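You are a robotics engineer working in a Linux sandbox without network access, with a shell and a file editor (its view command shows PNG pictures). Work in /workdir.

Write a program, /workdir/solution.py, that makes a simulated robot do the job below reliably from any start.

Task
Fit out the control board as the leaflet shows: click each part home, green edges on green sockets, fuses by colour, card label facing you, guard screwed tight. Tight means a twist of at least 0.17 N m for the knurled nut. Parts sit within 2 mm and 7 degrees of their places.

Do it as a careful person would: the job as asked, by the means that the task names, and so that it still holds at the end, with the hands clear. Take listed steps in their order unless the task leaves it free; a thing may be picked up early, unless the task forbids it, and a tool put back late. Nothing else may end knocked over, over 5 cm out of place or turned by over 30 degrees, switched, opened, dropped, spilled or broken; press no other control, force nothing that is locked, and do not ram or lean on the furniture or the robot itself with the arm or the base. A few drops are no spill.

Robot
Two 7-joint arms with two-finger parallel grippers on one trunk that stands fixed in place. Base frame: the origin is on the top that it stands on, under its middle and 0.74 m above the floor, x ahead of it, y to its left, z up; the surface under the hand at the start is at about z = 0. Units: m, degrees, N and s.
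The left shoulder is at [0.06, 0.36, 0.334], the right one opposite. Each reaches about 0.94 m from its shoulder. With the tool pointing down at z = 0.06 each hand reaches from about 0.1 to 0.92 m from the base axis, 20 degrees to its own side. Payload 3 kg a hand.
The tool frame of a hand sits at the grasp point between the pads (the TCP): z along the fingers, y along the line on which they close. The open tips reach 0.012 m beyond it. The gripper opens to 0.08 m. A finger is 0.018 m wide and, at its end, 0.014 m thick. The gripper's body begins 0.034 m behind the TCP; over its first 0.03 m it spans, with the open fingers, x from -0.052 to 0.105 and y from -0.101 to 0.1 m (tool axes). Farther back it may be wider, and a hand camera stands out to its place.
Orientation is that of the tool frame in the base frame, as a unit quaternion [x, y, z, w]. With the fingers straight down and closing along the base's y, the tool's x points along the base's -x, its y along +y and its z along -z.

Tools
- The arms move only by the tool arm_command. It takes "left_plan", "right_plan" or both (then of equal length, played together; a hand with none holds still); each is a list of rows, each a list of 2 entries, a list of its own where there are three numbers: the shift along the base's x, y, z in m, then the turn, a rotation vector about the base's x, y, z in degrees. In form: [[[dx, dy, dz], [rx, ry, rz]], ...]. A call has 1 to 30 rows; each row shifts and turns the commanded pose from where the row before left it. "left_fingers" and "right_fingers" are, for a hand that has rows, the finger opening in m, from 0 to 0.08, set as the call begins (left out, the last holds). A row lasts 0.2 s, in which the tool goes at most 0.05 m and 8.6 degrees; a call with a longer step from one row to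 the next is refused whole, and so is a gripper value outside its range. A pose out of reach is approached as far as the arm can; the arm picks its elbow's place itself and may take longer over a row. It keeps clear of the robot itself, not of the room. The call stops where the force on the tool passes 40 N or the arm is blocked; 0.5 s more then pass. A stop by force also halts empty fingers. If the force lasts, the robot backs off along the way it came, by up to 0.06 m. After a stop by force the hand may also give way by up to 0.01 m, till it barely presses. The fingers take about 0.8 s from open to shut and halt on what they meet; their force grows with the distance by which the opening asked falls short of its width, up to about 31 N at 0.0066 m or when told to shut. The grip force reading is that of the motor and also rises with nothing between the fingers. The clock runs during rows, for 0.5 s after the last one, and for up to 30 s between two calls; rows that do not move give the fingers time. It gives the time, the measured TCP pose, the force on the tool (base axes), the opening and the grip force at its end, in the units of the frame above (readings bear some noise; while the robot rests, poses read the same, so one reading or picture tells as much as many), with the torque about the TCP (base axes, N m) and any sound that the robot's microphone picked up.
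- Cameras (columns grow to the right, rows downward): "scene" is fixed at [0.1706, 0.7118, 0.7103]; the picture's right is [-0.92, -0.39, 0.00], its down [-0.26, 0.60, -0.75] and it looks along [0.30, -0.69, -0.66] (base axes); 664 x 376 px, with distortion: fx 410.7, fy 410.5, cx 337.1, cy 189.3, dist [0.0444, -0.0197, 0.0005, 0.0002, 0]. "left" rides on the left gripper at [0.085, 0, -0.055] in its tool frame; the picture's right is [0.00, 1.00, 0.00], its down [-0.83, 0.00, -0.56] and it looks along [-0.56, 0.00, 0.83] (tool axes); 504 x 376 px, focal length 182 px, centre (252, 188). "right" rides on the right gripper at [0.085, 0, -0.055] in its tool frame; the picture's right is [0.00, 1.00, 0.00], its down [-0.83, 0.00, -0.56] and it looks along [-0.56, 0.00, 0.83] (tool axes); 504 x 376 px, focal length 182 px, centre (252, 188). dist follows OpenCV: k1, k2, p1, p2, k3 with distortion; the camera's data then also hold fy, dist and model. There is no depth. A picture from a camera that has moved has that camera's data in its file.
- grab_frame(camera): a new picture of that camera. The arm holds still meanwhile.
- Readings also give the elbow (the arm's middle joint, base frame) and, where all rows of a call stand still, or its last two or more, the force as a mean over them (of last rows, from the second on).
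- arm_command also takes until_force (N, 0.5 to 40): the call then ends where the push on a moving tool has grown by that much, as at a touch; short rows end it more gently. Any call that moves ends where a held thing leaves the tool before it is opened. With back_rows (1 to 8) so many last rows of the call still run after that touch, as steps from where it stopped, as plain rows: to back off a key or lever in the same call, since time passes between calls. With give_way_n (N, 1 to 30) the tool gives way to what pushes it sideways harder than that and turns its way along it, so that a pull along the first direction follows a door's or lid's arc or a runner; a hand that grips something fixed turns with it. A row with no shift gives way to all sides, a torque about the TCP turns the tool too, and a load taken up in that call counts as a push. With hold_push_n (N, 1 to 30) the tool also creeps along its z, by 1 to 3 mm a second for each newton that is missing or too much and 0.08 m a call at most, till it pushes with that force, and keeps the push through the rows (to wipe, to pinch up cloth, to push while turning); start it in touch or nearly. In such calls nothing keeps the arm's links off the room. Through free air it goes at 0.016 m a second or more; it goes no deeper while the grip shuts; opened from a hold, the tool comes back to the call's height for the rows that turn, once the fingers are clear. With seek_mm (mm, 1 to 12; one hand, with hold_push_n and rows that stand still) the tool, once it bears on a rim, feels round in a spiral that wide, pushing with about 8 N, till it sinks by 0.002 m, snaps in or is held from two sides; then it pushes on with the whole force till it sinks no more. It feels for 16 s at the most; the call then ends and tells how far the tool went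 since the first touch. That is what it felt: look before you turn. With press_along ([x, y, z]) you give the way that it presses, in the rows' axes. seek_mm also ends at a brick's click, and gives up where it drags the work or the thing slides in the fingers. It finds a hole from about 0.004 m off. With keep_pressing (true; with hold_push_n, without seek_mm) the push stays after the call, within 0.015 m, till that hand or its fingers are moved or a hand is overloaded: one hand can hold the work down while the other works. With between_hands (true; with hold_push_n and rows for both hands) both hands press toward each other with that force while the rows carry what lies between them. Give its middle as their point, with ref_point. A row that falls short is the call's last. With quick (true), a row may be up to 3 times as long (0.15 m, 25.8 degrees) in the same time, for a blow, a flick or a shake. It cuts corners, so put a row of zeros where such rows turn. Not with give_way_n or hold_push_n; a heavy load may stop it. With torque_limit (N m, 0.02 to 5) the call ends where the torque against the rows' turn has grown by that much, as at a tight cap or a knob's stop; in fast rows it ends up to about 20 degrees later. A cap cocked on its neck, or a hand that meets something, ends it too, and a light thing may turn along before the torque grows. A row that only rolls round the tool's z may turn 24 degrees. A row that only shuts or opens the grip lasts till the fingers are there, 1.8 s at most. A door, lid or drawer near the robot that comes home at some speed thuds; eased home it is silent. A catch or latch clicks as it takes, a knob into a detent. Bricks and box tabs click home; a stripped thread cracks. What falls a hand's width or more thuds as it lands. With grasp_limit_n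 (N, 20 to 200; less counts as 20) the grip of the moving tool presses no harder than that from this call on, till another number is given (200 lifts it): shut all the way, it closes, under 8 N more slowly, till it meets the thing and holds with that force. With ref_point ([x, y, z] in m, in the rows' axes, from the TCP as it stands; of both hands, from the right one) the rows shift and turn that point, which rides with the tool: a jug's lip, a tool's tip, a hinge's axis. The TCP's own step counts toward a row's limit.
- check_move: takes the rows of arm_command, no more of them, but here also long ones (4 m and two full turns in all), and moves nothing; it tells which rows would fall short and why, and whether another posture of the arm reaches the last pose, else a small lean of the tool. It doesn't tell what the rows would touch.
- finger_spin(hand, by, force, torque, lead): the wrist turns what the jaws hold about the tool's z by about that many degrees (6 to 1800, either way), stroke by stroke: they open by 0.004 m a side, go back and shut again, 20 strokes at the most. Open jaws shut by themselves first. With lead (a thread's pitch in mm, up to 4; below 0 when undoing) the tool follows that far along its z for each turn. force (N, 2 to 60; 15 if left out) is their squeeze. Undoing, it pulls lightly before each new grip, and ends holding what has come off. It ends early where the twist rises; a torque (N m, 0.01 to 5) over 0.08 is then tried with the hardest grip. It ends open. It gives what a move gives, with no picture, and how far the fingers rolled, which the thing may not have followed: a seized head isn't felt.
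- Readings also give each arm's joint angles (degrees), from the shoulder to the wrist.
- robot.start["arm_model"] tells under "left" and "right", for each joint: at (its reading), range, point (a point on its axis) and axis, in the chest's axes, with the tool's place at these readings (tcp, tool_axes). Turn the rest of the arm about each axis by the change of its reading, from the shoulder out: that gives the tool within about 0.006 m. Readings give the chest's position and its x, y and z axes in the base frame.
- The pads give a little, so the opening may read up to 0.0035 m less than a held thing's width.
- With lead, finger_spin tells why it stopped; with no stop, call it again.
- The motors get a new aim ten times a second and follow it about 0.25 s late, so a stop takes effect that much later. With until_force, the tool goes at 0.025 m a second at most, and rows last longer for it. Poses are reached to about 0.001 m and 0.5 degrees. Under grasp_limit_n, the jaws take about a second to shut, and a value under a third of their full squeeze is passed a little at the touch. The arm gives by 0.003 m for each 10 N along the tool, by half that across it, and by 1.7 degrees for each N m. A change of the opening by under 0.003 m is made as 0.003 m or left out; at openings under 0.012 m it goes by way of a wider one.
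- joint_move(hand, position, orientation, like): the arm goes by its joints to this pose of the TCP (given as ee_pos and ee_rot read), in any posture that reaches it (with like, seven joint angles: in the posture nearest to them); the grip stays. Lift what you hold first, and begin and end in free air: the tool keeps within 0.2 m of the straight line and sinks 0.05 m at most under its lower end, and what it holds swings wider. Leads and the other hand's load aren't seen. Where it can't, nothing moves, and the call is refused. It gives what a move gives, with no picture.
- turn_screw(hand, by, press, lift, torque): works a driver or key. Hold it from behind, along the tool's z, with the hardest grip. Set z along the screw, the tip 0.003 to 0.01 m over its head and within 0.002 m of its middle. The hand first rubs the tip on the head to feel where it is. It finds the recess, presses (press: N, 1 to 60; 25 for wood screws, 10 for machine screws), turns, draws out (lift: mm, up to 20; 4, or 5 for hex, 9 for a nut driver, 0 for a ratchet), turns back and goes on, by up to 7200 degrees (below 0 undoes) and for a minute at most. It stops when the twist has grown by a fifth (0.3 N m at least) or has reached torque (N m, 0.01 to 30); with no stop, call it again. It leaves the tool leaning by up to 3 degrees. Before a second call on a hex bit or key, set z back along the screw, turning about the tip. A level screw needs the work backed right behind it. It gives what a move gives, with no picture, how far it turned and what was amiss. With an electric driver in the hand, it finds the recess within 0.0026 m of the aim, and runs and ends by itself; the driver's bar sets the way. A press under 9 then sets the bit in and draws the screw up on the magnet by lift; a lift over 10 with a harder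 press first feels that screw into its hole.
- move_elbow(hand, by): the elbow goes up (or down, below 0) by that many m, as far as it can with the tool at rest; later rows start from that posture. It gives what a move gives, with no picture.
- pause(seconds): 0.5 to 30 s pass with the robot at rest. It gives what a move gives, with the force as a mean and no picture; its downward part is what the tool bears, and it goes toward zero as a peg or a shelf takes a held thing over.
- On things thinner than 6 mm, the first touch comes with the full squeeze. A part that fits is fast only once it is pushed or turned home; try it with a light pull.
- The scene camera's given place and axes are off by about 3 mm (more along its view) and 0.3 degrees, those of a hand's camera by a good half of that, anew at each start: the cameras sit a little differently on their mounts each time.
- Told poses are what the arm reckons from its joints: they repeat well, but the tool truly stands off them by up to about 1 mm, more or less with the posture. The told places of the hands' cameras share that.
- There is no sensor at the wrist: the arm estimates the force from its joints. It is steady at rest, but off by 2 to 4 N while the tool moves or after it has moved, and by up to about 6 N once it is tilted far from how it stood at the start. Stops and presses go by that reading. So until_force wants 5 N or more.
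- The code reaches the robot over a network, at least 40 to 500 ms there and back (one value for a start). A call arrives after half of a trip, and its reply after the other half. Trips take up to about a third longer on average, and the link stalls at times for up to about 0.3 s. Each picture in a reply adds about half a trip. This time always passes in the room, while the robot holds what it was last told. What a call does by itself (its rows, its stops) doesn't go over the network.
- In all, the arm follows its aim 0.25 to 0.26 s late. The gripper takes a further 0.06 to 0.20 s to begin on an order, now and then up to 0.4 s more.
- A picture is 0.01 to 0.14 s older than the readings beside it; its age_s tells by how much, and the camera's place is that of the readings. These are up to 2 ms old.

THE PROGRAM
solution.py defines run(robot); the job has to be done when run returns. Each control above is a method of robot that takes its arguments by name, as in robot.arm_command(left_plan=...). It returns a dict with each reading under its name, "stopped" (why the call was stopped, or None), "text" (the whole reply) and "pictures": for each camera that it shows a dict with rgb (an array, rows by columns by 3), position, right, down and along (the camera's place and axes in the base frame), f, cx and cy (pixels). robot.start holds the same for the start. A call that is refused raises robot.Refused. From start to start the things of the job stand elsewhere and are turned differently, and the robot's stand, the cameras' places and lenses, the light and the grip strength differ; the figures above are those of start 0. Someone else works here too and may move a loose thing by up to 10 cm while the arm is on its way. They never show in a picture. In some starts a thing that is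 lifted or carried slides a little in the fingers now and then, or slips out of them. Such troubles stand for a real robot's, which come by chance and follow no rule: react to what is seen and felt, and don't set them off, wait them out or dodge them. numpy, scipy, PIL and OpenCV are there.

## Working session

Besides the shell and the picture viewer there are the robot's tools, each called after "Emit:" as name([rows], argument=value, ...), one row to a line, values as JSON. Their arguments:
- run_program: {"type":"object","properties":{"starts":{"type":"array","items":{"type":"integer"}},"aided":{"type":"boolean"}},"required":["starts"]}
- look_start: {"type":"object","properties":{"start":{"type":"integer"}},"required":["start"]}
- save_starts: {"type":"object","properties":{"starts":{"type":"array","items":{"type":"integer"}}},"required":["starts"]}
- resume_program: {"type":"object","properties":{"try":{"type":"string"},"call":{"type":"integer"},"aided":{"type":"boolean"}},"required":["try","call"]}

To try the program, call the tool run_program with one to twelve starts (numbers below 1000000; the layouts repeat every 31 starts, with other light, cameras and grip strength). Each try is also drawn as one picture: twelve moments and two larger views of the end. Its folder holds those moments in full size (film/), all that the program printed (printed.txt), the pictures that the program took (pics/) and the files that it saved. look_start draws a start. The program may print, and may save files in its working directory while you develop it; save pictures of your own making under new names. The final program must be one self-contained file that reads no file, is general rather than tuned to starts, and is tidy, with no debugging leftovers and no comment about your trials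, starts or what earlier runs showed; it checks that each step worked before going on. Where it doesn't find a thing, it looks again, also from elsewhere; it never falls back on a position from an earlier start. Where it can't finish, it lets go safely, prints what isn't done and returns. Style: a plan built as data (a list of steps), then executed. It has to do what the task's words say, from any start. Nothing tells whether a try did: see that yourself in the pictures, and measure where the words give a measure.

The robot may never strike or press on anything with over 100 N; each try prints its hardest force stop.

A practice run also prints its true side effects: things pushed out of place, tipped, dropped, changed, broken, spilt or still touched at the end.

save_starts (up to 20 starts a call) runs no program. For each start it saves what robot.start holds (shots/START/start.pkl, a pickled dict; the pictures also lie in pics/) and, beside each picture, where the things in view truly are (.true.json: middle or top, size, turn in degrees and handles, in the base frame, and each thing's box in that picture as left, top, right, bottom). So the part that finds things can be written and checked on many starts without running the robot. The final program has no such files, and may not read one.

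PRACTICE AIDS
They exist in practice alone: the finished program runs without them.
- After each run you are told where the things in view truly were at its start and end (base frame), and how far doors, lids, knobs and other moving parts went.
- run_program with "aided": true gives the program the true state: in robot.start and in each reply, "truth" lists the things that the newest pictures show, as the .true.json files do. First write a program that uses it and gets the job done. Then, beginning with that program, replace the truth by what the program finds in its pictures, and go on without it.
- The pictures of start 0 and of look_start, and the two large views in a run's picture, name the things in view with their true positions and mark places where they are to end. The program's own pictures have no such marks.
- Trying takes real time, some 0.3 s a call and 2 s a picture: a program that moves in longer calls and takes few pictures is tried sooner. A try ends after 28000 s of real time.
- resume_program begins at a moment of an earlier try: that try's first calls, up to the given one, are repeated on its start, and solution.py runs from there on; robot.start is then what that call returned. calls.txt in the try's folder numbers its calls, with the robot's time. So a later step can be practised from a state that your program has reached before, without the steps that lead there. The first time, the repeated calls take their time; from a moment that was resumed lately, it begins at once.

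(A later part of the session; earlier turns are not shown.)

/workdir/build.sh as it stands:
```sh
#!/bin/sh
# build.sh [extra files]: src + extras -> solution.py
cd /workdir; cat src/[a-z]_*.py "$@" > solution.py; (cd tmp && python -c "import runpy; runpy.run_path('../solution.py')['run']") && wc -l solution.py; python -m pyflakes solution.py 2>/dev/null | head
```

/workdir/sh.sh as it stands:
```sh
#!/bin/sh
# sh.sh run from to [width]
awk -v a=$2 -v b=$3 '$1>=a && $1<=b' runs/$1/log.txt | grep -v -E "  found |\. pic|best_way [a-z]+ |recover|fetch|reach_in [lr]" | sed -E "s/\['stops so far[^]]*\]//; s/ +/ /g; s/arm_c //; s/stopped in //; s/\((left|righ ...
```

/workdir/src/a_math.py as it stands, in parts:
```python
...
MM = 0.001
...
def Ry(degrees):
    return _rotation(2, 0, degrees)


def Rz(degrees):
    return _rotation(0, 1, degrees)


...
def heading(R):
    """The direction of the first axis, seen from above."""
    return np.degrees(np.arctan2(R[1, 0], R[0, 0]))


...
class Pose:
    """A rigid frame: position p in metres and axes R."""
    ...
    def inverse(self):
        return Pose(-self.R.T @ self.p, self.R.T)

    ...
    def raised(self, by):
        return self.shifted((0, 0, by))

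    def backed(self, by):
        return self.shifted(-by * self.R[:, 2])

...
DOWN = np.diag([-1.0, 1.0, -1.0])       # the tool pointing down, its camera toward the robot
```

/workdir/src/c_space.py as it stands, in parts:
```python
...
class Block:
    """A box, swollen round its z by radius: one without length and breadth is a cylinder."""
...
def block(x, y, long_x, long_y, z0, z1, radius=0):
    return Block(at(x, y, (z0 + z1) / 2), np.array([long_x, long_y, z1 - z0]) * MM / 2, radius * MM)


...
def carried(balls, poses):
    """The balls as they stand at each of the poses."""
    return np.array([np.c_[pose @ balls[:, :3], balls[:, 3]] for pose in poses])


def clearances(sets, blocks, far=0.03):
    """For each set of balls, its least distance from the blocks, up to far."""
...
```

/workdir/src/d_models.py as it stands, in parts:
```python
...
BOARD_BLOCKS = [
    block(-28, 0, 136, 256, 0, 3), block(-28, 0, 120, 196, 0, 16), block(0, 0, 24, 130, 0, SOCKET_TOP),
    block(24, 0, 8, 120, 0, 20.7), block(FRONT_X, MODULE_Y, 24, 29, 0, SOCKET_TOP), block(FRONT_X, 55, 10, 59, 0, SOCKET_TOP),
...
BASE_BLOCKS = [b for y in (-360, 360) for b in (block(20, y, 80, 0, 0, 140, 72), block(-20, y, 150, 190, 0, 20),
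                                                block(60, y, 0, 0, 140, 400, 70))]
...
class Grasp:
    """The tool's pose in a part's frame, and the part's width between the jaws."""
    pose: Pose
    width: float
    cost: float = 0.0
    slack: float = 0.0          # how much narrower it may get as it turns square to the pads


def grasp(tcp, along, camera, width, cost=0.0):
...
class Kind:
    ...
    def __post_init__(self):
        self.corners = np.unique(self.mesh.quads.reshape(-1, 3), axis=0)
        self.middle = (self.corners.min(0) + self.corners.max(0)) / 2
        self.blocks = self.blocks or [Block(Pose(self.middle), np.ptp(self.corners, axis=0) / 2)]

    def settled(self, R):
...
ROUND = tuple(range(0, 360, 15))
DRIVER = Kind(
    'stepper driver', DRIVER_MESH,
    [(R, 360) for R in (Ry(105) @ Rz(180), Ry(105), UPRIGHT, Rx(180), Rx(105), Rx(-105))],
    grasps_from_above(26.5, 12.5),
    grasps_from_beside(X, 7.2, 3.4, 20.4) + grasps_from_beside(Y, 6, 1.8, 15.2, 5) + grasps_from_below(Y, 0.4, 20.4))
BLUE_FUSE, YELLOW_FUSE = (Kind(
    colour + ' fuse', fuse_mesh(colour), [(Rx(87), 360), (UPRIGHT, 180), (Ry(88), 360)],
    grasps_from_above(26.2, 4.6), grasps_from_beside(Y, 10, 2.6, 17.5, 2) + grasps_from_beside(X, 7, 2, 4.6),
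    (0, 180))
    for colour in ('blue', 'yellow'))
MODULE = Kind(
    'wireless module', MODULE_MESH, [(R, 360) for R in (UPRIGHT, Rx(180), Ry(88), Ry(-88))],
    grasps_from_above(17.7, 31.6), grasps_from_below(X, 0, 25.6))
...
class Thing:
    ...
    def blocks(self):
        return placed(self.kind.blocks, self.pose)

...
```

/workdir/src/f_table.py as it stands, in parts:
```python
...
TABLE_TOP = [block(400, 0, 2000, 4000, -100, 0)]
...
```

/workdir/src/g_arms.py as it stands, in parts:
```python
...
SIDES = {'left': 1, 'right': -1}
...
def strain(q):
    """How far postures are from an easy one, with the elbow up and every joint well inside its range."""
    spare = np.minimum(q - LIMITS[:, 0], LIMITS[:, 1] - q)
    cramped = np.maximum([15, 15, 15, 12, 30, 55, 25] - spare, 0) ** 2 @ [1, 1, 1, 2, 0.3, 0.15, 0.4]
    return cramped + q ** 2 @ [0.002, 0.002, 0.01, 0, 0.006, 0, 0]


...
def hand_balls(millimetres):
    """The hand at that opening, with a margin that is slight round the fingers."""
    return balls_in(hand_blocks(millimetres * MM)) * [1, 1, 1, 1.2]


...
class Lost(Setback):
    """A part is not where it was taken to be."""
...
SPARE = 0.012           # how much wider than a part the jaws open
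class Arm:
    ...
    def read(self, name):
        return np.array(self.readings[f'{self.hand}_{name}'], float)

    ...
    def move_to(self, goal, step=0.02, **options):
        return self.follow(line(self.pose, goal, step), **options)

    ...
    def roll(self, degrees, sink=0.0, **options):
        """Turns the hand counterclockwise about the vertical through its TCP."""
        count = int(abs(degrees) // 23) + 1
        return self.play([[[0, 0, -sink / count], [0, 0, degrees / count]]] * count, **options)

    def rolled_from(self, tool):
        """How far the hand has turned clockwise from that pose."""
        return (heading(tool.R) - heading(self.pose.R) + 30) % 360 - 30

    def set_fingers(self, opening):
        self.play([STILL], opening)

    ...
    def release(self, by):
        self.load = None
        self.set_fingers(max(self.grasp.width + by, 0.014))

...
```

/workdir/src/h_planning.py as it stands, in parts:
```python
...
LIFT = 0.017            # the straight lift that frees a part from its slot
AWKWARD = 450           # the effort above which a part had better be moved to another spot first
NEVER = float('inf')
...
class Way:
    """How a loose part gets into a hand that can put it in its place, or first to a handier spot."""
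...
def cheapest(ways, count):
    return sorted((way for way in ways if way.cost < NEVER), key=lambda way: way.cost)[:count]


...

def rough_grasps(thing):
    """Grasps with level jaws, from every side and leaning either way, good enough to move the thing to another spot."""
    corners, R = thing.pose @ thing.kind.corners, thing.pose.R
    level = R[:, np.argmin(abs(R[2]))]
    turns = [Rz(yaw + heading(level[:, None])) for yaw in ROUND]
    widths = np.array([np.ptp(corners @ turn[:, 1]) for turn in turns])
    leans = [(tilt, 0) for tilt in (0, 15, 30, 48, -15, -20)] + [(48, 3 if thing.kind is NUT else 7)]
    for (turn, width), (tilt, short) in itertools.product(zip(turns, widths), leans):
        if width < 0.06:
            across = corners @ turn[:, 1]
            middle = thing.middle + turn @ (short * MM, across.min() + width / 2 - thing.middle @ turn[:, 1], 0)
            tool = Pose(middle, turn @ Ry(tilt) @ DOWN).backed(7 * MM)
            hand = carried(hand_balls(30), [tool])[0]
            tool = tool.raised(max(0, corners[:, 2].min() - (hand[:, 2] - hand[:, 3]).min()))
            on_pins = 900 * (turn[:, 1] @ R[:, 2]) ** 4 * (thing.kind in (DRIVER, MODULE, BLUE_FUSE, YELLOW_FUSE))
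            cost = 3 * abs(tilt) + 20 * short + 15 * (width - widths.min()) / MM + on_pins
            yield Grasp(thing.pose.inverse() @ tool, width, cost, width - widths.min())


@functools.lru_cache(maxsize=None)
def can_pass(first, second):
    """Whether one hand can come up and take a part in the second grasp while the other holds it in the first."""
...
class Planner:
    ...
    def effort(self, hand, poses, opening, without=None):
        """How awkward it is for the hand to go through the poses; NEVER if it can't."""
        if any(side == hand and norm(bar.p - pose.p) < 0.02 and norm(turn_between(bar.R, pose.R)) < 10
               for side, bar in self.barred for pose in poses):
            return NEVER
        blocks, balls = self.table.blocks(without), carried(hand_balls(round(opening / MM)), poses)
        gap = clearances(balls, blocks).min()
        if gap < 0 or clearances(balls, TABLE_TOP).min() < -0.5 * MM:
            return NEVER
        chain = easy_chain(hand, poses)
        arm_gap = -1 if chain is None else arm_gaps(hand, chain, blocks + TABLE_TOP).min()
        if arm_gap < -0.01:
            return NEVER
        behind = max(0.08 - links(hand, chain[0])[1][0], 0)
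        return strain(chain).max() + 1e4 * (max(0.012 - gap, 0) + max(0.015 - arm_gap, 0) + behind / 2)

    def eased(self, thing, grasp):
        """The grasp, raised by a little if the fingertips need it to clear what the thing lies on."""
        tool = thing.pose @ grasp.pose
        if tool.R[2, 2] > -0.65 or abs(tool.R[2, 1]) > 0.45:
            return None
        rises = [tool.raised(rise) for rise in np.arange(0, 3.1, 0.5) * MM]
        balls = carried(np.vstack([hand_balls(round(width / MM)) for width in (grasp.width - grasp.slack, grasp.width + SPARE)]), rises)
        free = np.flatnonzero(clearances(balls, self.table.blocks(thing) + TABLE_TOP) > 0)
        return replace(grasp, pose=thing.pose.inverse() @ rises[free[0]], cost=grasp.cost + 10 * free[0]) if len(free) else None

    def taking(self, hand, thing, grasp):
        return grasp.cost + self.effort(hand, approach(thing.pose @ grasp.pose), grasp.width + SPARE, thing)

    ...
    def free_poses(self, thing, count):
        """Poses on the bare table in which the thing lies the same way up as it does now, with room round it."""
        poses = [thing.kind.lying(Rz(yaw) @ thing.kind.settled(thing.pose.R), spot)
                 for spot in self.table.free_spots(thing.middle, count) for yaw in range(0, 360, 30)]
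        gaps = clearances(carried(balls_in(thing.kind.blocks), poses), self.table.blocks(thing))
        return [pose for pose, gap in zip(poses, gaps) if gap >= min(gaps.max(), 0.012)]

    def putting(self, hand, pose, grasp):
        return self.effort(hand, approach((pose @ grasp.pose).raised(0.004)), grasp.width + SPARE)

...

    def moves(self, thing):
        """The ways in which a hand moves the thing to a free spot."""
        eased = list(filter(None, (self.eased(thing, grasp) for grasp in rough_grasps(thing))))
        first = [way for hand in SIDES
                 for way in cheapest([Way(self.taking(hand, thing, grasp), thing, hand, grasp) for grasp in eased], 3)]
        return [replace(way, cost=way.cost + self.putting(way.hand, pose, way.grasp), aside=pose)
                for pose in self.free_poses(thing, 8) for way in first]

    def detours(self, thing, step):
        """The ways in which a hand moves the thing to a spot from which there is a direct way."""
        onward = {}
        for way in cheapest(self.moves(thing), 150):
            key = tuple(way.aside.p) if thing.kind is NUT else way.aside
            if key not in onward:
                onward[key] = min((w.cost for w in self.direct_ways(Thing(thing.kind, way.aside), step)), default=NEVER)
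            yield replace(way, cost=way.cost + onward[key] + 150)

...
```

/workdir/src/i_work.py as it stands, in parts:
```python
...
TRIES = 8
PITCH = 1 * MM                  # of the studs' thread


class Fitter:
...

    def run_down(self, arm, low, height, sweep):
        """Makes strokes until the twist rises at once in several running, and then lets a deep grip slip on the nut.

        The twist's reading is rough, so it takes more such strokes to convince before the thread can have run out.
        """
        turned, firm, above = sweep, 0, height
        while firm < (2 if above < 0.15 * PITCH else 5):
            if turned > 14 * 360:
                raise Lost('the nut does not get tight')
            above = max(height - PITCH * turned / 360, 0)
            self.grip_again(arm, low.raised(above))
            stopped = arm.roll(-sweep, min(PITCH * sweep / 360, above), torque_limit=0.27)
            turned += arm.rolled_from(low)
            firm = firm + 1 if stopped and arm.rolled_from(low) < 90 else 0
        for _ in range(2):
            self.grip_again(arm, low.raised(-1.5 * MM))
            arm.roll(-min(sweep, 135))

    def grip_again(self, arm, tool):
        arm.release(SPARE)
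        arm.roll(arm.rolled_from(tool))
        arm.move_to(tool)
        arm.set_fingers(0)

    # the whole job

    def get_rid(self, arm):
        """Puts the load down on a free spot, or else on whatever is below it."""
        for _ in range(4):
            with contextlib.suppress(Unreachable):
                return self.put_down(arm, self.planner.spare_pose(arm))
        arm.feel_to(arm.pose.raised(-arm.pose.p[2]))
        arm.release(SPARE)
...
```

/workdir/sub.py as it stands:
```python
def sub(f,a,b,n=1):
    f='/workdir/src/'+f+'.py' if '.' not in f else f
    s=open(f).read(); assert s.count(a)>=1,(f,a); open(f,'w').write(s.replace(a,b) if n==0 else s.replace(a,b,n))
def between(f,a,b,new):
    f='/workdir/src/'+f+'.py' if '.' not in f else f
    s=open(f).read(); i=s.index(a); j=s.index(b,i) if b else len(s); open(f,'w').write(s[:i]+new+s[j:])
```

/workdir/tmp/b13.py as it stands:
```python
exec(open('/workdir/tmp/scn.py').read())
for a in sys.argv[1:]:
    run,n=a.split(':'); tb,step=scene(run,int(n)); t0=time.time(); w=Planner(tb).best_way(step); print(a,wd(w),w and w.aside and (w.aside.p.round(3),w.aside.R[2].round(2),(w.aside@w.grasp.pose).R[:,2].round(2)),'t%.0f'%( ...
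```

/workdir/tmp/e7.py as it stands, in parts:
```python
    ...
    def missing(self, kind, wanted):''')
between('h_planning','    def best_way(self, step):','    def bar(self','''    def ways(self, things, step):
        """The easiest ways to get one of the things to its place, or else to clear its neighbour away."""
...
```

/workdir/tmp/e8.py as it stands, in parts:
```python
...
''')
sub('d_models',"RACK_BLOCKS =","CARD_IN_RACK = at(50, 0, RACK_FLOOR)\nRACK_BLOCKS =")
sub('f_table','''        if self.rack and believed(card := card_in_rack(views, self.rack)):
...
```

Emit:
run_program(starts=[124,163,172], aided=true)

```text
start 124: the program ran to its end; ended at 725 s after 530 calls; force stops 0; side effects: none; picture: runs/033_start124/film.png
truly, at the start (base frame, m): driver guard middle [0.534, -0.148, 0.005], turned 5.0 degrees; stepper driver middle [0.401, 0.289, 0.008], turned -91.0 degrees; stepper driver middle [0.383, 0.353, 0.008], turned 113.0 degrees; stepper driver middle [0.43, 0.171, 0.008], turned 175.0 degrees; stepper driver middle [0.236, 0.236, 0.008], turned -89.0 degrees; stepper driver middle [0.323, 0.319, 0.008], turned 119.0 degrees; fuse middle [0.355, -0.09, 0.002], turned -111.0 degrees; fuse middle [0.307, -0.068, 0.002], turned -103.0 degrees; wireless module middle [0.442, 0.042, 0.007], turned 81.0 degrees; knurled nut middle [0.344, -0.144, 0.007], turned -158.0 degrees; knurled nut middle [0.417, -0.062, 0.007], turned 137.0 degrees; leaflet middle [0.607, 0.19, 0.133], turned -99.0 degrees
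truly, at the end (base frame, m): driver guard middle [0.343, 0.09, 0.051], turned 90.0 degrees; stepper driver middle [0.236, 0.236, 0.008], turned -89.0 degrees; fuse middle [0.355, -0.09, 0.002], turned -111.0 degrees; fuse middle [0.307, -0.068, 0.002], turned -103.0 degrees; wireless module middle [0.442, 0.042, 0.007], turned 81.0 degrees; memory card middle [0.245, -0.169, 0.021], turned -80.0 degrees; knurled nut middle [0.344, -0.144, 0.007], turned -158.0 degrees; knurled nut middle [0.343, 0.005, 0.063], turned 120.0 degrees; ring gear middle [0.185, -0.8, 0.008], turned -90.0 degrees; cross brace middle [0.35, -0.755, 0.005], turned -82.0 degrees; sun gear middle [0.35, -0.865, 0.034], turned -80.0 degrees; gearbox base middle [0.25, -1.025, 0.034], turned -90.0 degrees
149 tight 128 24.4
184 more [127, 126, 125, 125, 124]
197 undo 125
292 steps 5:125:-5 10:125:5 15:125:-24 20:125:0 25:125:1 30:125:14 35:125:18 40:125:-8 45:125:16 50:125:26 55:125:13 60:125:-15 65:125:-7 70:125:-12 75:125:19 80:125:12 85:125:6 90:125:12 95:125:7 100:125:5 105:125:4 110:125:13 115:125:-6 120:125:-7 125:125:11 130:125:17 135:125:0 140:124:8 145:124:15 150:124:-1 155:124:10 160:124:1 165:124:0 170:124:12 175:124:15 180:124:1 185:124:17 190:124:20 195:124:-3 200:124:-3 205:124:-1 210:124:3 215:124:19 220:124:11 225:124:15
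340 norm fast [124, 124, 124, 124, 124, 124]
388 norm slow [124, 123, 123, 123, 122, 122]
436 deep fast [123, 122, 122, 122, 122, 122]
484 deep slow [122, 122, 121, 121, 121, 120]
525 spin [121, (0.1, True, 1.0, 121), (0.17, True, 2.0, 121), (0.22, False, 300.0, 120), (0.3, False, 300.0, 120)]

start 163: the program ran to its end; ended at 741 s after 535 calls; force stops 1, the hardest at 66 N; side effects: none; picture: runs/033_start163/film.png
truly, at the start (base frame, m): driver guard middle [0.388, -0.133, 0.005], turned -80.0 degrees; stepper driver middle [0.438, 0.277, 0.008], turned -25.0 degrees; stepper driver middle [0.449, 0.113, 0.008], turned -8.0 degrees; stepper driver middle [0.166, 0.26, 0.008], turned 109.0 degrees; stepper driver middle [0.275, 0.278, 0.008], turned 18.0 degrees; stepper driver middle [0.191, 0.147, 0.008], turned 122.0 degrees; fuse middle [0.205, -0.024, 0.002], turned 133.0 degrees; fuse middle [0.134, 0.014, 0.002], turned 79.0 degrees; wireless module middle [0.197, 0.069, 0.007], turned -150.0 degrees; memory card middle [0.262, -0.244, 0.021], turned -80.0 degrees; knurled nut middle [0.125, 0.171, 0.007], turned 123.0 degrees; knurled nut middle [0.482, 0.054, 0.007], turned -55.0 degrees; leaflet middle [0.635, 0.094, 0.133], turned -87.0 degrees; slot rack middle [0.253, -0.195, 0.009], turned -80.0 degrees
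truly, at the end (base frame, m): driver guard middle [0.344, 0.09, 0.051], turned -90.0 degrees; stepper driver middle [0.438, 0.277, 0.008], turned -25.0 degrees; stepper driver middle [0.449, 0.113, 0.008], turned -8.0 degrees; stepper driver middle [0.166, 0.26, 0.008], turned 109.0 degrees; stepper driver middle [0.275, 0.278, 0.008], turned 18.0 degrees; stepper driver middle [0.191, 0.147, 0.008], turned 122.0 degrees; fuse middle [0.205, -0.024, 0.002], turned 133.0 degrees; fuse middle [0.134, 0.014, 0.002], turned 79.0 degrees; wireless module middle [0.197, 0.069, 0.007], turned -150.0 degrees; memory card middle [0.262, -0.244, 0.021], turned -80.0 degrees; knurled nut middle [0.343, 0.005, 0.063], turned 73.0 degrees; knurled nut middle [0.482, 0.054, 0.007], turned -55.0 degrees; clamp knob middle [0.32, 0.668, 0.099], turned -90.0 degrees; gear guard middle [0.32, 0.689, 0.088], turned -90.0 degrees; new gear middle [0.32, 0.668, 0.072], turned -82.0 degrees; ring gear middle [0.185, -0.8, 0.008], turned -90.0 degrees
154 tight 80 33.8
189 more [80, 74, 69, 69, 69]
202 undo 71
297 steps 5:71:0 10:71:12 15:71:14 20:71:11 25:71:0 30:71:1 35:71:-1 40:71:1 45:71:2 50:71:-2 55:71:7 60:71:15 65:70:19 70:70:13 75:70:37 80:70:24 85:70:-6 90:70:-3 95:70:25 100:70:-12 105:70:5 110:70:5 115:70:9 120:69:13 125:69:17 130:69:1 135:69:-12 140:69:8 145:69:-15 150:69:-6 154:69:7 160:69:-1 165:69:14 170:69:9 175:68:12 180:68:16 185:68:17 190:68:13 195:68:9 200:68:6 205:68:10 210:68:20 215:68:23 220:68:11 225:68:6
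345 norm fast [-177, 82, 82, 81, 81, 81]
393 norm slow [-154, 88, 84, 83, 82, 81]
441 deep fast [-146, 99, 82, 82, 81, 81]
489 deep slow [-157, 87, 77, 76, 75, 74]
530 spin [74, (0.1, True, 1.0, 74), (0.17, True, 2.0, 74), (0.22, False, 300.0, 74), (0.3, False, 300.0, 73)]

start 172: the program ran to its end; ended at 700 s after 505 calls; force stops 0; side effects: none; picture: runs/033_start172/film.png
truly, at the start (base frame, m): driver guard middle [0.326, -0.243, 0.005], turned -93.0 degrees; stepper driver middle [0.187, -0.115, 0.008], turned -14.0 degrees; stepper driver middle [0.149, 0.076, 0.008], turned 81.0 degrees; stepper driver middle [0.412, 0.063, 0.008], turned 4.0 degrees; stepper driver middle [0.396, 0.238, 0.008], turned -156.0 degrees; stepper driver middle [0.344, 0.219, 0.008], turned -72.0 degrees; fuse middle [0.149, -0.16, 0.002], turned -17.0 degrees; fuse middle [0.16, -0.023, 0.002], turned 142.0 degrees; wireless module middle [0.095, 0.099, 0.007], turned 159.0 degrees; memory card middle [0.097, -0.188, 0.021], turned -82.0 degrees; knurled nut middle [0.27, 0.199, 0.007], turned -110.0 degrees; knurled nut middle [0.403, -0.24, 0.007], turned -11.0 degrees; leaflet middle [0.583, 0.094, 0.133], turned -88.0 degrees
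truly, at the end (base frame, m): driver guard middle [0.294, 0.04, 0.051], turned -90.0 degrees; stepper driver middle [0.187, -0.115, 0.008], turned -14.0 degrees; stepper driver middle [0.149, 0.076, 0.008], turned 81.0 degrees; stepper driver middle [0.412, 0.063, 0.008], turned 4.0 degrees; stepper driver middle [0.396, 0.238, 0.008], turned -156.0 degrees; stepper driver middle [0.344, 0.219, 0.008], turned -72.0 degrees; fuse middle [0.149, -0.16, 0.002], turned -17.0 degrees; fuse middle [0.16, -0.023, 0.002], turned 142.0 degrees; wireless module middle [0.095, 0.099, 0.007], turned 159.0 degrees; memory card middle [0.097, -0.188, 0.021], turned -82.0 degrees; knurled nut middle [0.27, 0.199, 0.007], turned -110.0 degrees; knurled nut middle [0.293, -0.045, 0.063], turned -9.0 degrees; new gear middle [0.27, 0.618, 0.072], turned -82.0 degrees; cross brace middle [0.3, -0.805, 0.005], turned -82.0 degrees; scrap tray middle [0.28, 0.83, 0.014], turned -90.0 degrees; ring gear middle [0.135, -0.85, 0.008], turned -90.0 degrees
124 tight 3 28.0
159 more [1, -1, -1, -1, -2]
172 undo -1
267 steps 5:-1:0 10:-1:9 15:-1:5 20:-1:9 25:-1:1 29:-1:12 35:-2:5 40:-2:24 44:-2:13 50:-2:10 55:-2:16 60:-2:19 65:-2:10 70:-2:20 74:-2:33 80:-2:21 84:-2:13 89:-2:26 95:-2:16 99:-2:24 105:-2:8 110:-2:14 115:-2:15 119:-2:29 125:-2:16 129:-2:21 135:-3:18 140:-3:11 145:-3:14 149:-3:5 155:-3:20 160:-3:5 165:-3:15 170:-3:20 175:-3:9 180:-3:19 185:-3:39 190:-3:12 195:-3:11 200:-3:21 205:-3:27 210:-3:20 215:-3:12 220:-3:30 225:-3:13
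315 norm fast [-3, -3, -3, -3, -3, -4]
363 norm slow [-3, -3, -3, -4, -4, -5]
411 deep fast [-4, -5, -5, -5, -8, -8]
459 deep slow [-7, -8, -8, -8, -9, -9]
500 spin [-9, (0.1, True, 1.0, -9), (0.17, True, 2.0, -9), (0.22, False, 300.0, -9), (0.3, False, 300.0, -9)]
```

```bash
cd /workdir && grep -B4 -A2 "passed its limit" runs/033_start163/log.txt | cut -c1-420; echo; for r in 032_start163; do grep -B3 -m2 "passed its limit" runs/$r/log.txt | cut -c1-500; done; echo; grep -h "passed its limit" runs/03[01]*/log.txt | cut -c1-200
```

```text
 194  323.3    . r arm_c 1 fingers=0.0 -> [342.5 4.9 70.3]y105 l-0,0 F [-1.7, 0.0, 0.8] T -0.14 op 0.0241 34.0 q 66 17 -12 144 11 20 -61  
 195  325.1    . r arm_c 6  -> [342.5 5.0 70.8]y-120 l-0,-0 F [-2.7, -0.3, 0.6] T -0.27 op 0.0241 34.0 q 38 17 13 144 -12 20 -179  
 196  326.2    . r arm_c 1 fingers=0.0366 -> [342.5 5.0 70.7]y-120 l-0,-0 F [0.7, -0.5, 0.2] T -0.06 op 0.0371 0.0 q 38 17 13 144 -12 20 -179  
 197  327.0    . r arm_c 1  -> [342.5 5.0 70.7]y-120 l-0,-0 F [0.7, -0.5, 0.1] T -0.07 op 0.0371 0.0 q 38 17 13 144 -12 20 -179  
 198  328.9    . r arm_c 10  -> [340.1 4.0 68.9]y-55 l-1,-0 F [0.4, 0.4, -0.2] T -0.06 op 0.0371 0.0 q -16 39 61 139 -63 38 -209 stopped in row 4 (right hand): the force on the tool passed its limit at 66 N (the readings are from after the stop) 
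 199  330.2    . r arm_c 20  -> [339.6 4.0 69.2]y-48 l-0,-0 F [0.7, 0.6, 0.6] T -0.16 op 0.0371 0.2 q -32 77 79 137 -90 73 -209  
 200  331.3    . r arm_c 1 fingers=0.0 -> [342.3 5.6 69.7]y-48 l-0,-0 F [8.9, 9.0, 0.5] T -0.23 op 0.024 33.5 q -32 77 79 137 -90 73 -209  

 207  325.4    . r arm_c 3  -> [343.0 4.8 68.3]y-120 l0,-0 F [0.9, 0.7, 0.6] T 0.04 op 0.0371 0.0 q 21 20 27 143 -26 21 -169  
 208  326.2    . r arm_c 1  -> [342.9 4.7 68.3]y-121 l0,-0 F [0.8, 0.7, 0.6] T -0.01 op 0.0371 0.0 q 21 20 27 143 -26 21 -169  
 209  327.0    . r arm_c 1 fingers=0.0366 -> [342.9 4.8 68.3]y-121 l0,-0 F [0.9, 0.7, 0.6] T 0.01 op 0.0371 0.0 q 21 20 27 143 -26 21 -169  
 210  328.3    . r arm_c 4 limit=0.18 -> [342.6 4.6 68.2]y-153 l0,0 F [2.1, 0.0, 0.9] T -0.16 op 0.0371 0.1 q 28 18 21 144 -18 20 -142 stopped in row 4 (right hand): the force on the tool passed its limit at 40 N (the readings are from after the stop) 
--
 212  330.1    . r arm_c 2  -> [343.1 5.1 68.2]y-120 l0,-0 F [0.5, 0.7, 1.1] T -0.14 op 0.0371 0.0 q 21 20 27 143 -25 21 -170  
 213  330.9    . r arm_c 1  -> [342.0 3.7 68.3]y-120 l-0,0 F [1.0, 0.9, 1.6] T -0.13 op 0.0371 0.0 q 21 20 27 143 -25 21 -169  
 214  331.8    . r arm_c 1 fingers=0.0366 -> [342.0 3.8 68.3]y-120 l-0,0 F [1.2, 1.2, 1.0] T -0.14 op 0.0371 0.0 q 21 20 27 143 -25 21 -169  
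 215  332.8    . r arm_c 4 limit=0.18 -> [341.8 3.5 68.3]y-131 l-0,0 F [0.5, 1.2, 0.4] T -0.02 op 0.0371 0.1 q 23 19 26 143 -23 21 -160 stopped in row 2 (right hand): the force on the tool passed its limit at 40 N (the readings are from after the stop) 

 304  468.0     . r arm_c 2  -> [285.3 162.8 41.6]y90 l1,-0 F [-1.1, 0.9, 2.5] T -0.01 op 0.0042 24.4 q 59 32 7 122 -8 24 -18 stopped in row 2 (right hand): the force on the tool passed its limit at 6
 582 1030.4     . l arm_c 8 force=6 -> [340.5 -44.9 78.9]y0 l-0,-1 F [-0.8, 3.7, -3.9] T 0.08 op 0.024 30.9 q 47 19 7 139 -8 22 61 stopped in row 5 (left hand): the force on the tool passed its limit 
 419  650.6     . r arm_c 2  -> [285.0 261.9 41.5]y90 l1,-0 F [1.7, 2.1, 1.4] T -0.04 op 0.0042 29.2 q 63 43 7 101 -8 35 -15 stopped in row 2 (right hand): the force on the tool passed its limit at 50
 448  751.7     . r arm_c 2  -> [285.0 227.6 42.2]y90 l2,-0 F [1.0, 0.2, 0.7] T 0.32 op 0.004 38.4 q 61 39 7 110 -8 30 -16 stopped in row 2 (right hand): the force on the tool passed its limit at 52 N
 370  614.3     . r arm_c 2  -> [284.5 212.3 41.4]y90 l2,-0 F [0.6, 1.0, 0.3] T 0.05 op 0.0042 25.7 q 61 37 8 113 -8 28 -16 stopped in row 2 (right hand): the force on the tool passed its limit at 42 
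 423  708.7     . r arm_c 2  -> [284.4 177.6 41.5]y90 l2,-0 F [0.9, -0.1, -1.1] T 0.18 op 0.0042 27.0 q 60 34 7 120 -8 25 -17 stopped in row 2 (right hand): the force on the tool passed its limit at 4
 430  687.6     . r arm_c 2  -> [285.8 128.1 41.9]y90 l1,-0 F [0.8, 1.1, 2.4] T -0.09 op 0.004 32.9 q 57 29 7 129 -8 21 -20 stopped in row 2 (right hand): the force on the tool passed its limit at 57 
 537  847.6     . r arm_c 8 force=6 -> [343.8 4.7 79.7]y-120 l-0,-0 F [-2.4, 1.2, 2.3] T 0.01 op 0.0242 32.7 q 39 16 12 144 -10 21 -181 stopped in row 4 (right hand): the force on the tool passed its 
 539  869.1      . l arm_c 8 force=6 -> [292.8 -44.6 77.6]y0 l0,-0 F [1.2, -0.4, 0.9] T -0.02 op 0.0241 28.3 q 52 16 7 143 -7 21 66 stopped in row 4 (left hand): the force on the tool passed its limit
 406  706.5     . r arm_c 2  -> [284.9 261.0 42.5]y90 l1,-0 F [1.0, 0.0, 2.4] T 0.02 op 0.0038 42.1 q 62 43 9 101 -10 36 -14 stopped in row 2 (right hand): the force on the tool passed its limit at 56
 823 1735.3     . r arm_c 2  -> [284.9 126.8 42.1]y90 l2,-0 F [-2.2, -1.1, 0.8] T -0.02 op 0.0041 26.8 q 56 29 8 130 -9 20 -19 stopped in row 2 (right hand): the force on the tool passed its limit at 
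```

```bash
cd /workdir && python - <<'E'
exec(open('sub.py').read())
between('i_work','    def run_down(','    # the whole job','''    def run_down(self, arm, low, height, sweep):
        """Turns the nut down its stud, and on until it resists at once twice running. Then the pads slip on it."""
        sink, firm = PITCH * sweep / 360, []
        for above in np.arange(height - sink, 0, -sink):
            self.grip_again(arm, low.raised(above))
            arm.roll(-sweep, min(sink, above))
        while firm[-2:] != [True, True]:
            if len(firm) == 16:
                raise Lost('the nut does not get tight')
            self.grip_again(arm, low)
            firm.append(bool(arm.roll(-sweep, torque_limit=TWIST)) and arm.rolled_from(low) < 45)
        for _ in range(5):
            self.grip_again(arm, low)
            arm.roll(-min(sweep, 135))

    def grip_again(self, arm, tool):
        arm.release(SPARE)
        arm.roll(arm.rolled_from(tool), -1.5 * MM)
        arm.move_to(tool)
        arm.set_fingers(0)

''')
sub('i_work',"PITCH = 1 * MM                  # of the studs' thread\n","PITCH = 1 * MM                  # of the studs' thread\nTWIST = 0.2                     # N m: a little more than a tight nut has to bear\n")
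E
grep -n "did not get hold" runs/031_start185/log.txt runs/031_start174/log.txt | cut -c1-150; grep -m1 "found board" runs/031_start185/log.txt;  grep -m1 "found board" runs/031_start174/log.txt
```

```text
runs/031_start185/log.txt:1241: 664 1400.6   PRINT yellow fuse: the right hand did not get hold of the yellow fuse
runs/031_start185/log.txt:1340: 717 1520.7   PRINT yellow fuse: the left hand did not get hold of the yellow fuse
runs/031_start174/log.txt:754: 424  735.8   PRINT yellow fuse: the left hand did not get hold of the yellow fuse
  22   32.7     found board[315.9 90.3 31.9]h-0 up[0. 0. 1.] s0.62
  22   27.4     found board[315.1 190.5 32.2]h-0 up[0. 0. 1.] s0.59
```

```bash
cd /workdir && ./sh.sh 031_start185 655 664 200; ./sh.sh 031_start185 709 717 200; ./sh.sh 031_start174 416 424 200; grep "found" runs/031_start174/log.txt | head -16 | cut -c1-120
```

```text
655 . r joint 0 -> [262.5 127.4 84.1]y144 l-0,1 F [-0.8, -0.3, 0.1] op 0.0292 0.0 
656 . r joint 0 -> [241.6 92.0 78.1]y-162 l-2,2 F [-1.0, 0.5, -1.0] op 0.0292 0.0 
657 . r joint 0 -> [219.5 54.6 73.4]y-108 l-5,2 F [0.4, -0.3, -1.5] op 0.0292 0.1 
658 look_again right yellow fuse[215.3 42.8 3.1]h-18 up[0. 1. 0.05] s0.78
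659 look_again = yellow fuse[215.6 42.6 3.1]h-18 up[0. 1. 0.05] s0.79
659 TRUTH fuse [0.215, 0.043, 0.002] -18.0 87 err [0.6 -0.4 1.1]
660 . r 3 -> [218.8 52.7 37.7]y-108 l-5,1 F [-1.9, -0.5, -1.0] op 0.0292 0.1 
661 . r 12 force=6 -> [217.9 50.2 16.4]y-108 l-5,2 F [-2.7, -2.2, -0.3] op 0.0292 0.0 row 12 : TOUCH
661 reach_in = True
662 . r 1 fingers=0.0 -> [217.9 50.2 16.4]y-108 l-5,2 F [-2.5, -1.9, -0.8] op 0.0 20.4 
663 . r 1 fingers=0.0295 -> [217.9 50.1 16.4]y-108 l-5,2 F [-1.0, -1.3, -0.4] op 0.0299 0.0 
664 . r 3 -> [219.6 55.1 72.4]y-108 l-5,2 F [-0.9, 0.4, -1.6] op 0.0299 0.1 
664 PRINT yellow fuse: the right hand did not get hold of the yellow fuse
664 travel right [240.0 -710.0 330.0]y-60 l0,-0
709 . l joint 0 -> [502.8 306.8 266.2]y-14 l11,19 F [-0.9, 4.1, 1.1] op 0.0292 0.0 
710 . l joint 0 -> [219.1 55.4 73.4]y-108 l-5,1 F [1.4, 2.1, -0.9] op 0.0292 0.0 
711 look_again left yellow fuse[215.1 42.9 3.3]h-18 up[0. 1. 0.05] s0.78
712 look_again = yellow fuse[215.9 42.4 3.1]h-18 up[0. 1. 0.05] s0.76
712 TRUTH fuse [0.215, 0.043, 0.002] -18.0 87 err [0.9 -0.6 1.1]
713 . l 3 -> [218.8 51.6 39.9]y-108 l-5,2 F [-1.4, 2.2, 0.7] op 0.0292 0.2 
714 . l 12 force=6 -> [218.7 48.9 16.7]y-108 l-5,2 F [-0.7, 2.4, 0.9] op 0.0292 0.1 row 12 : TOUCH
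714 reach_in = True
715 . l 1 fingers=0.0 -> [218.7 49.1 16.7]y-109 l-5,2 F [-0.5, 2.7, 0.6] op 0.0 20.5 
716 . l 1 fingers=0.0295 -> [218.7 49.1 16.7]y-108 l-5,2 F [-0.9, 2.2, 1.2] op 0.0299 0.1 
717 . l 3 -> [220.1 55.3 74.8]y-108 l-5,1 F [-1.4, 2.0, -1.1] op 0.0299 0.1 
717 PRINT yellow fuse: the left hand did not get hold of the yellow fuse
717 travel left [240.0 710.0 330.0]y60 l0,-0
416 . l 4 -> [228.7 121.8 75.0]y145 l3,4 F [3.4, -0.2, 1.0] op 0.0297 0.1 
417 look_again left yellow fuse[218.7 129.3 3.0]h-125 up[0. 1. 0.05] s0.78
418 look_again = yellow fuse[218.5 127.6 3.0]h-125 up[0. 1. 0.05] s0.62
418 TRUTH fuse [0.218, 0.129, 0.002] -126.0 87 err [0.5 -1.4 1.0]
419 . l 3 -> [226.6 121.6 40.6]y144 l3,4 F [0.8, 0.4, 1.6] op 0.0297 0.1 
420 . l 12 force=6 -> [224.2 123.1 17.8]y144 l3,4 F [2.7, -2.0, 1.3] op 0.0297 0.0 
421 . l 4 force=6 -> [224.4 123.2 15.8]y144 l3,4 F [3.0, -0.7, 1.8] op 0.0297 0.1 row 3 : TOUCH
421 reach_in = True
422 . l 1 fingers=0.0 -> [224.4 123.2 15.8]y145 l3,4 F [0.9, -0.6, 2.7] op 0.0 32.9 
423 . l 1 fingers=0.0295 -> [224.4 123.3 15.8]y145 l3,4 F [1.0, -0.7, 0.8] op 0.0301 0.1 
424 . l 3 -> [228.6 120.0 75.7]y144 l3,4 F [0.4, 0.2, 1.2] op 0.0301 0.0 
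424 PRINT yellow fuse: the left hand did not get hold of the yellow fuse
424 travel left [240.0 710.0 330.0]y60 l0,-0
  22   27.4     found leaflet[630.0 181.0 132.0]h-1 up[0. 0. 1.] s1.00
  22   27.4     found board[315.1 190.5 32.2]h-0 up[0. 0. 1.] s0.59
  22   27.4     found rack[140.5 -13.4 9.3]h-79 up[0. 0. 1.] s0.27
  22   27.4     found guard[408.3 -142.6 4.5]h3 up[0. 0. 1.] s0.75
  22   27.4     found blue fuse[303.7 18.2 3.5]h61 up[0.   1.   0.05] s0.80
  22   27.4     found knurled nut[141.3 147.3 7.5]h-1 up[0. 0. 1.] s0.80
  22   27.4     found yellow fuse[218.7 129.3 3.0]h-125 up[0.   1.   0.05] s0.78
  22   27.4     found stepper driver[348.9 543.0 7.6]h-139 up[ 0.97  0.   -0.26] s0.74
  22   27.4     found knurled nut[448.3 176.3 8.5]h-7 up[0. 0. 1.] s0.74
  22   27.4     found stepper driver[300.8 530.5 7.2]h85 up[ 0.97  0.   -0.26] s0.73
  22   27.4     found wireless module[366.6 408.7 6.9]h88 up[0. 0. 1.] s0.70
  22   27.4     found stepper driver[461.5 359.4 7.7]h-165 up[ 0.97  0.   -0.26] s0.69
  22   27.4     found stepper driver[243.4 527.5 7.1]h4 up[ 0.97  0.   -0.26] s0.69
  22   27.4     found memory card[150.4 -62.4 21.1]h-79 up[0. 0. 1.] s0.68
  22   27.4     found stepper driver[197.6 213.8 8.4]h-163 up[ 0.97  0.   -0.26] s0.66
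 415  723.6      REFUSED joint_move it found no way there; nothing moved
```

```bash
cd /workdir && python - <<'E'
exec(open('sub.py').read())
between('h_planning','def rough_grasps(','@functools.lru_cache(maxsize=None)\ndef can_pass','''def bite(thing, tool):
    """How far the pads reach over the thing's core."""
    core = tool.inverse() @ thing.pose @ thing.kind.core
    return np.minimum(9 * MM - abs(core[:, 0]), 12 * MM - core[:, 2]).max()


def rough_grasps(thing):
    """Grasps with level jaws, from every side and leaning either way, good enough to move the thing to another spot."""
    corners, R = thing.pose @ thing.kind.corners, thing.pose.R
    level = R[:, np.argmin(abs(R[2]))]
    turns = [Rz(yaw + heading(level[:, None])) for yaw in ROUND]
    widths = np.array([np.ptp(corners @ turn[:, 1]) for turn in turns])
    for (turn, width), tilt, short in itertools.product(zip(turns, widths), (0, 15, 30, 45, 55, -20), (0, 4, -4, 8)):
        across = corners @ turn[:, 1]
        middle = thing.middle + turn @ (short * MM, across.min() + width / 2 - thing.middle @ turn[:, 1], 0)
        tool = Pose(middle, turn @ Ry(tilt) @ DOWN).backed(7 * MM)
        hand = carried(hand_balls(30), [tool])[0]
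        tool = tool.raised(max(0, corners[:, 2].min() - (hand[:, 2] - hand[:, 3]).min()))
        if width < 0.06 and (depth := bite(thing, tool)) > BITE:
            on_pins = 900 * (turn[:, 1] @ R[:, 2]) ** 4 * (thing.kind in (DRIVER, MODULE, BLUE_FUSE, YELLOW_FUSE))
            cost = 3 * abs(tilt) + 12 * abs(short) + (15 * (width - widths.min()) + 60 * max(2 * BITE - depth, 0)) / MM
            yield Grasp(thing.pose.inverse() @ tool, width, cost + on_pins, width - 0.85 * widths.min(), 8 * MM)


''')
sub('h_planning',"AWKWARD = 450 ","BITE = 1.8 * MM         # how far the pads have to reach over a part's core\nAWKWARD = 450 ")
between('h_planning','        rises = [tool.raised(rise)','    def taking(','''        rises = [tool.raised(rise) for rise in np.arange(0, grasp.leeway + 1e-6, 0.5 * MM)]
        rises = rises[:1] + [raised for raised in rises[1:] if bite(thing, raised) > BITE]
        balls = np.vstack([hand_balls(round(width / MM)) for width in (grasp.width - grasp.slack, grasp.width + SPARE)])
        free = np.flatnonzero(clearances(carried(balls, rises), self.table.blocks(thing) + TABLE_TOP) > 0)
        return replace(grasp, pose=thing.pose.inverse() @ rises[free[0]], cost=grasp.cost + 10 * free[0]) if len(free) else None

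''')
sub('h_planning','''        if gap < 0 or clearances(balls, TABLE_TOP).min() < -0.5 * MM:
''','''        from_robot = clearances(balls, BASE_BLOCKS).min()
        if gap < 0 or from_robot < 0.01 or clearances(balls, TABLE_TOP).min() < -0.5 * MM:
''')
sub('h_planning','''        return strain(chain).max() + 1e4 * (max(0.012 - gap, 0) + max(0.015 - arm_gap, 0) + behind / 2)
''','''        tight = max(0.012 - gap, 0) + max(0.015 - arm_gap, 0) + 5 * max(0.026 - from_robot, 0)
        return strain(chain).max() + 1e4 * (tight + behind / 2)
''')
between('h_planning','    def moves(','    def detours(','''    def rough_takes(self, thing, hand, count=4):
        """The easiest ways in which the hand gets hold of the thing at all."""
        found = []
        for grasp in sorted(rough_grasps(thing), key=lambda grasp: grasp.cost):
            if len(found) == count and grasp.cost > found[-1].cost:
                break
            if eased := self.eased(thing, grasp):
                found = cheapest(found + [Way(self.taking(hand, thing, eased), thing, hand, eased)], count)
        return found

    def moves(self, thing):
        """The ways in which a hand moves the thing to a free spot."""
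        first = [way for hand in SIDES for way in self.rough_takes(thing, hand)]
        return [replace(way, cost=way.cost + self.putting(way.hand, pose, way.grasp), aside=pose)
                for pose in self.free_poses(thing, 8) for way in first]

''')
sub('d_models',"    slack: float = 0.0          # how much narrower it may get as it turns square to the pads\n","    slack: float = 0.0          # how much narrower it may get as it turns square to the pads\n    leeway: float = 3 * MM      # how much higher it may be taken\n")
sub('d_models','''        self.blocks = self.blocks or [Block(Pose(self.middle), np.ptp(self.corners, axis=0) / 2)]
''','''        size = np.ptp(self.corners, axis=0)
        self.core = self.middle + size * list(itertools.product(np.linspace(-0.25, 0.25, 5), repeat=3))
        self.blocks = self.blocks or [Block(Pose(self.middle), size / 2)]
''')
sub('d_models',"block(-28, 0, 136, 256, 0, 3)","block(-28, 0, 139, 256, 0, 3)")
E
./build.sh hook.py; head -c 1500 tmp/t8.py; echo; cat tmp/t6.py; cat tmp/t5.py | head -40; ls tmp/scene_*
```

```text
2171 solution.py
# replay surveys: python tmp/t8.py RUNGLOB [first-call ...]
exec(open('/workdir/dev.py').read())
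import re,os
def surveys(run):
    L=open(f'/workdir/runs/{run}/log.txt').read().split('\n'); out=[]; cur=None; step=0
    for l in L:
        m=re.search(r'carry_out (.*) \.$',l)
        if m: step=[s.name for s in PLAN].index(m.group(1))
        if re.search(r' survey \.',l): cur=dict(n=int(l.split()[0]),pics=[],step=step); out.append(cur)
        elif cur is not None and '. pic' in l: cur['pics'].append(int(l.split()[0]))
        elif ' found ' in l or 'PRINT' in l or 'fetch' in l: cur=None
    return [s for s in out if len(s['pics'])>3]
def replay(run,s,board=None):
    V=[rv(run,n) for n in s['pics']]; tb=Table(); tb.board=board
    if board: tb.seated=[Thing(st.kind,board.pose@st.seat) for st in PLAN[:s['step']]]
    tb.survey(V,[st.kind for st in PLAN[s['step']:]]); return tb,V
def compare(tb,V):
    T={tuple(t['centre']):t for v in V for t in v.truth if t['name'] in('stepper driver','fuse','wireless module','memory card','driver guard','knurled nut')}
    o=[]
    for c,t in T.items():
        if any(norm(x.middle-c)<0.012 for x in tb.seated): continue
        m=[x for x in tb.loose if norm(x.middle-c)<0.006 and x.kind.name.split()[-1]==t['name'].split()[-1]]
        if not m: o.append(f"MISS {t['name']} {c} tilt {t.get('tilt')}")
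        elif abs(np.degrees(np.arccos(m[0].pose.R[2,2].clip(-1,1)))-t.get('tilt',0))>12 and abs(np.degrees(np.arccos(-m[0].pose.R[2,2].clip(-1,1
exec(open('/workdir/tmp/t5.py').read().split("if __name__")[0])
np.set_printoptions(precision=0)
def go(tb,st,hand,goal,then=(),opening=30,load=None,tag=''):
    other=st[OTHER[hand]]
    ob=placed(hand_blocks(0.03),tool_at(OTHER[hand],other))+[Block(Pose(b[:3]),np.array([0,0,0.05]),0.055) for b in arm_balls(OTHER[hand],other)]
    ch=easy_chain(hand,[goal,*then])
    if ch is None: return ' NOCHAIN'+tag
    balls=hand_balls(opening)
    if load: balls=np.vstack([balls,balls_in(load.blocks)])
    t=time.time(); w=route(hand,st[hand],ch[0],balls,tb.blocks()+TABLE_TOP+ob); t=time.time()-t
    if not w: st[hand]=ch[0]; return f' NOROUTE{tag}({t:.1f})'
    d=abs(np.diff(np.vstack([st[hand],w]),axis=0)).max(1).sum(); st[hand]=ch[0]; T.append((t,len(w),d))
    return f' {tag}{len(w)}/{d:.0f}' if len(w)>3 or t>3 else ''
for s in map(int,sys.argv[1:]):
    tb=load_table(s); pl=Planner(tb); T=[]; o=f'{s}:'
    st={h:easy_chain(h,[rest_pose(h)])[0] for h in SIDES}
    for step in PLAN:
        for it in range(3):
            w=pl.best_way(step)
            if not w: o+=f' [{step.name} NONE]'; break
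            h=w.hand; o+=f" {step.kind.name.split()[-1][:2]}{h[0].upper()}{'>' if w.meeting else '~' if w.aside else ''}{w.cost:.0f}"
            o+=go(tb,st,OTHER[h],rest_pose(OTHER[h]),tag='r')
            hover,*on=approach(w.thing.pose@w.grasp.pose)
            o+=go(tb,st,h,hover,on,round((w.grasp.width+SPARE)/MM),tag='t')
            tb.loose.remove(w.thing); st[h]=easy_chain(h,[hover,*on])[-1]
            load=Thing(step.kind,w.grasp.pose.inverse()); g=w.grasp
            if w.aside:
                tool=w.aside@g.pose; o+=go(tb,st,h,tool.backed(HOVER).raised(LIFT),[tool.raised(LIFT),tool],round(g.width/MM),load,'p'); tb.loose.append(Thing(step.kind,w.aside)); continue
            if w.meeting:
                o+=go(tb,st,h,w.meeting@g.pose,[(w.meeting@g.pose).backed(HOVER)],round(g.width/MM),load,'o')
                g=w.second; tool=w.meeting@g.pose; o+=go(tb,st,OTHER[h],tool.backed(0.045),[tool],round((g.width+SPARE)/MM),None,'m')
                st[OTHER[h]]=easy_chain(OTHER[h],[tool.backed(0.045),tool])[-1]; st[h]=easy_chain(h,[w.meeting@w.grasp.pose,(w.meeting@w.grasp.pose).backed(HOVER)])[-1]
                o+=go(tb,st,h,rest_pose(h),tag='R'); h=OTHER[h]; load=Thing(step.kind,g.pose.inverse())
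            e,seat=pl.seating(h,load.pose,g.width,step); home=tb.board.pose@seat@load.pose.inverse()
            o+=go(tb,st,h,home.raised(step.rim+0.02),[home],round(g.width/MM),load,'s')
            st[h]=easy_chain(h,[home.raised(0.05)])[0]
            break
        tb.seated.append(Thing(step.kind,tb.board.pose@step.seat))
    T=np.array(T); print(o,'| t max %.1f mean %.2f, legs %.1f, deg %.0f'%(T[:,0].max(),*T.mean(0)),flush=True)
exec(open('/workdir/dev.py').read())
K={k.name:k for k in (DRIVER,BLUE_FUSE,YELLOW_FUSE,MODULE,CARD,GUARD,NUT,BOARD,RACK,LEAFLET)}
def load_table(s):
    d=pk(f'/workdir/tmp/tb{s}.pkl'); tb=Table(); tb.clutter=[Block(Pose(p,R),h,r) for p,R,h,r in d['clutter']]
    for n,p,R in d['things']:
        t=Thing(K[n],Pose(p,R))
        if t.kind is BOARD: tb.board=t
        elif t.kind is RACK: tb.rack=t
        elif t.kind is LEAFLET: tb.leaflet=t
        else: tb.loose.append(t)
    return tb
if __name__=='__main__':
  for k in (DRIVER,BLUE_FUSE,MODULE,CARD):
    if len(sys.argv)<2: print(k.name,[[int(can_pass(a,b)) for b in k.fitting] for a in k.passing])
  for s in map(int,sys.argv[1:]):
    tb=load_table(s); pl=Planner(tb); o=f'{s}:'; t0=time.time()
    for st in PLAN:
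        for it in range(3):
            w=pl.best_way(st)
            if not w: o+=f' [{st.name} NONE]'; break
            o+=f" {st.kind.name.split()[-1][:2]}{w.hand[0].upper()}{'>' if w.meeting else '~' if w.aside else ''}{w.cost:.0f}"
            tb.loose.remove(w.thing)
            if w.aside: tb.loose.append(Thing(st.kind,w.aside))
            else: break
        tb.seated.append(Thing(st.kind,tb.board.pose@st.seat))
    print(o,'t%.0f'%(time.time()-t0),flush=True)
tmp/scene_029_start102_110.pkl
tmp/scene_029_start102_878.pkl
tmp/scene_030_start125_1.pkl
tmp/scene_030_start142_1.pkl
```

```bash
cd /workdir && for s in 159 168 169 185; do echo "== $s"; cut -c1-110 runs/031_start$s/printed.txt | head -14; done; ./py tmp/b13.py 031_start168:1 031_start169:1
```

```text
== 159
345 blue fuse: the right hand did not get hold of the blue fuse
399 blue fuse: the right hand did not get hold of the blue fuse
466 blue fuse: the right hand did not get hold of the blue fuse
509 blue fuse: no blue fuse is found within reach
546 blue fuse: no blue fuse is found within reach
592 blue fuse: no blue fuse is found within reach
639 blue fuse: no blue fuse is found within reach
680 blue fuse: no blue fuse is found within reach
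680 Not done: blue fuse, yellow fuse, wireless module, memory card, guard, right nut, left nut
== 168
305 driver X: the stepper driver does not come to hand
378 driver X: the stepper driver does not come to hand
398 driver X: no stepper driver is found within reach
497 driver X: the stepper driver does not come to hand
570 driver X: the stepper driver does not come to hand
589 driver X: no stepper driver is found within reach
693 driver X: the stepper driver does not come to hand
766 driver X: the stepper driver does not come to hand
768 Not done: driver X, blue fuse, yellow fuse, wireless module, memory card, guard, right nut, left nut
== 169
299 driver X: the stepper driver does not come to hand
331 driver X: no stepper driver is found within reach
427 driver X: the stepper driver does not come to hand
451 driver X: no stepper driver is found within reach
554 driver X: the stepper driver does not come to hand
584 driver X: no stepper driver is found within reach
690 driver X: the stepper driver does not come to hand
721 driver X: no stepper driver is found within reach
726 Not done: driver X, blue fuse, yellow fuse, wireless module, memory card, guard, right nut, left nut
== 185
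311 blue fuse: no blue fuse is found within reach
356 blue fuse: no blue fuse is found within reach
393 blue fuse: no blue fuse is found within reach
430 blue fuse: no blue fuse is found within reach
467 blue fuse: no blue fuse is found within reach
504 blue fuse: no blue fuse is found within reach
541 blue fuse: no blue fuse is found within reach
664 yellow fuse: the right hand did not get hold of the yellow fuse
717 yellow fuse: the left hand did not get hold of the yellow fuse
031_start168:1 (60, 'left', 'driver[449 276   7] up[ 0.97  0.   -0.26] s0.82', 'meet', '') None t2
031_start169:1 (134, 'right', 'driver[152 173   9] up[ 0.97  0.   -0.26] s0.73', 'meet', '') None t0
```

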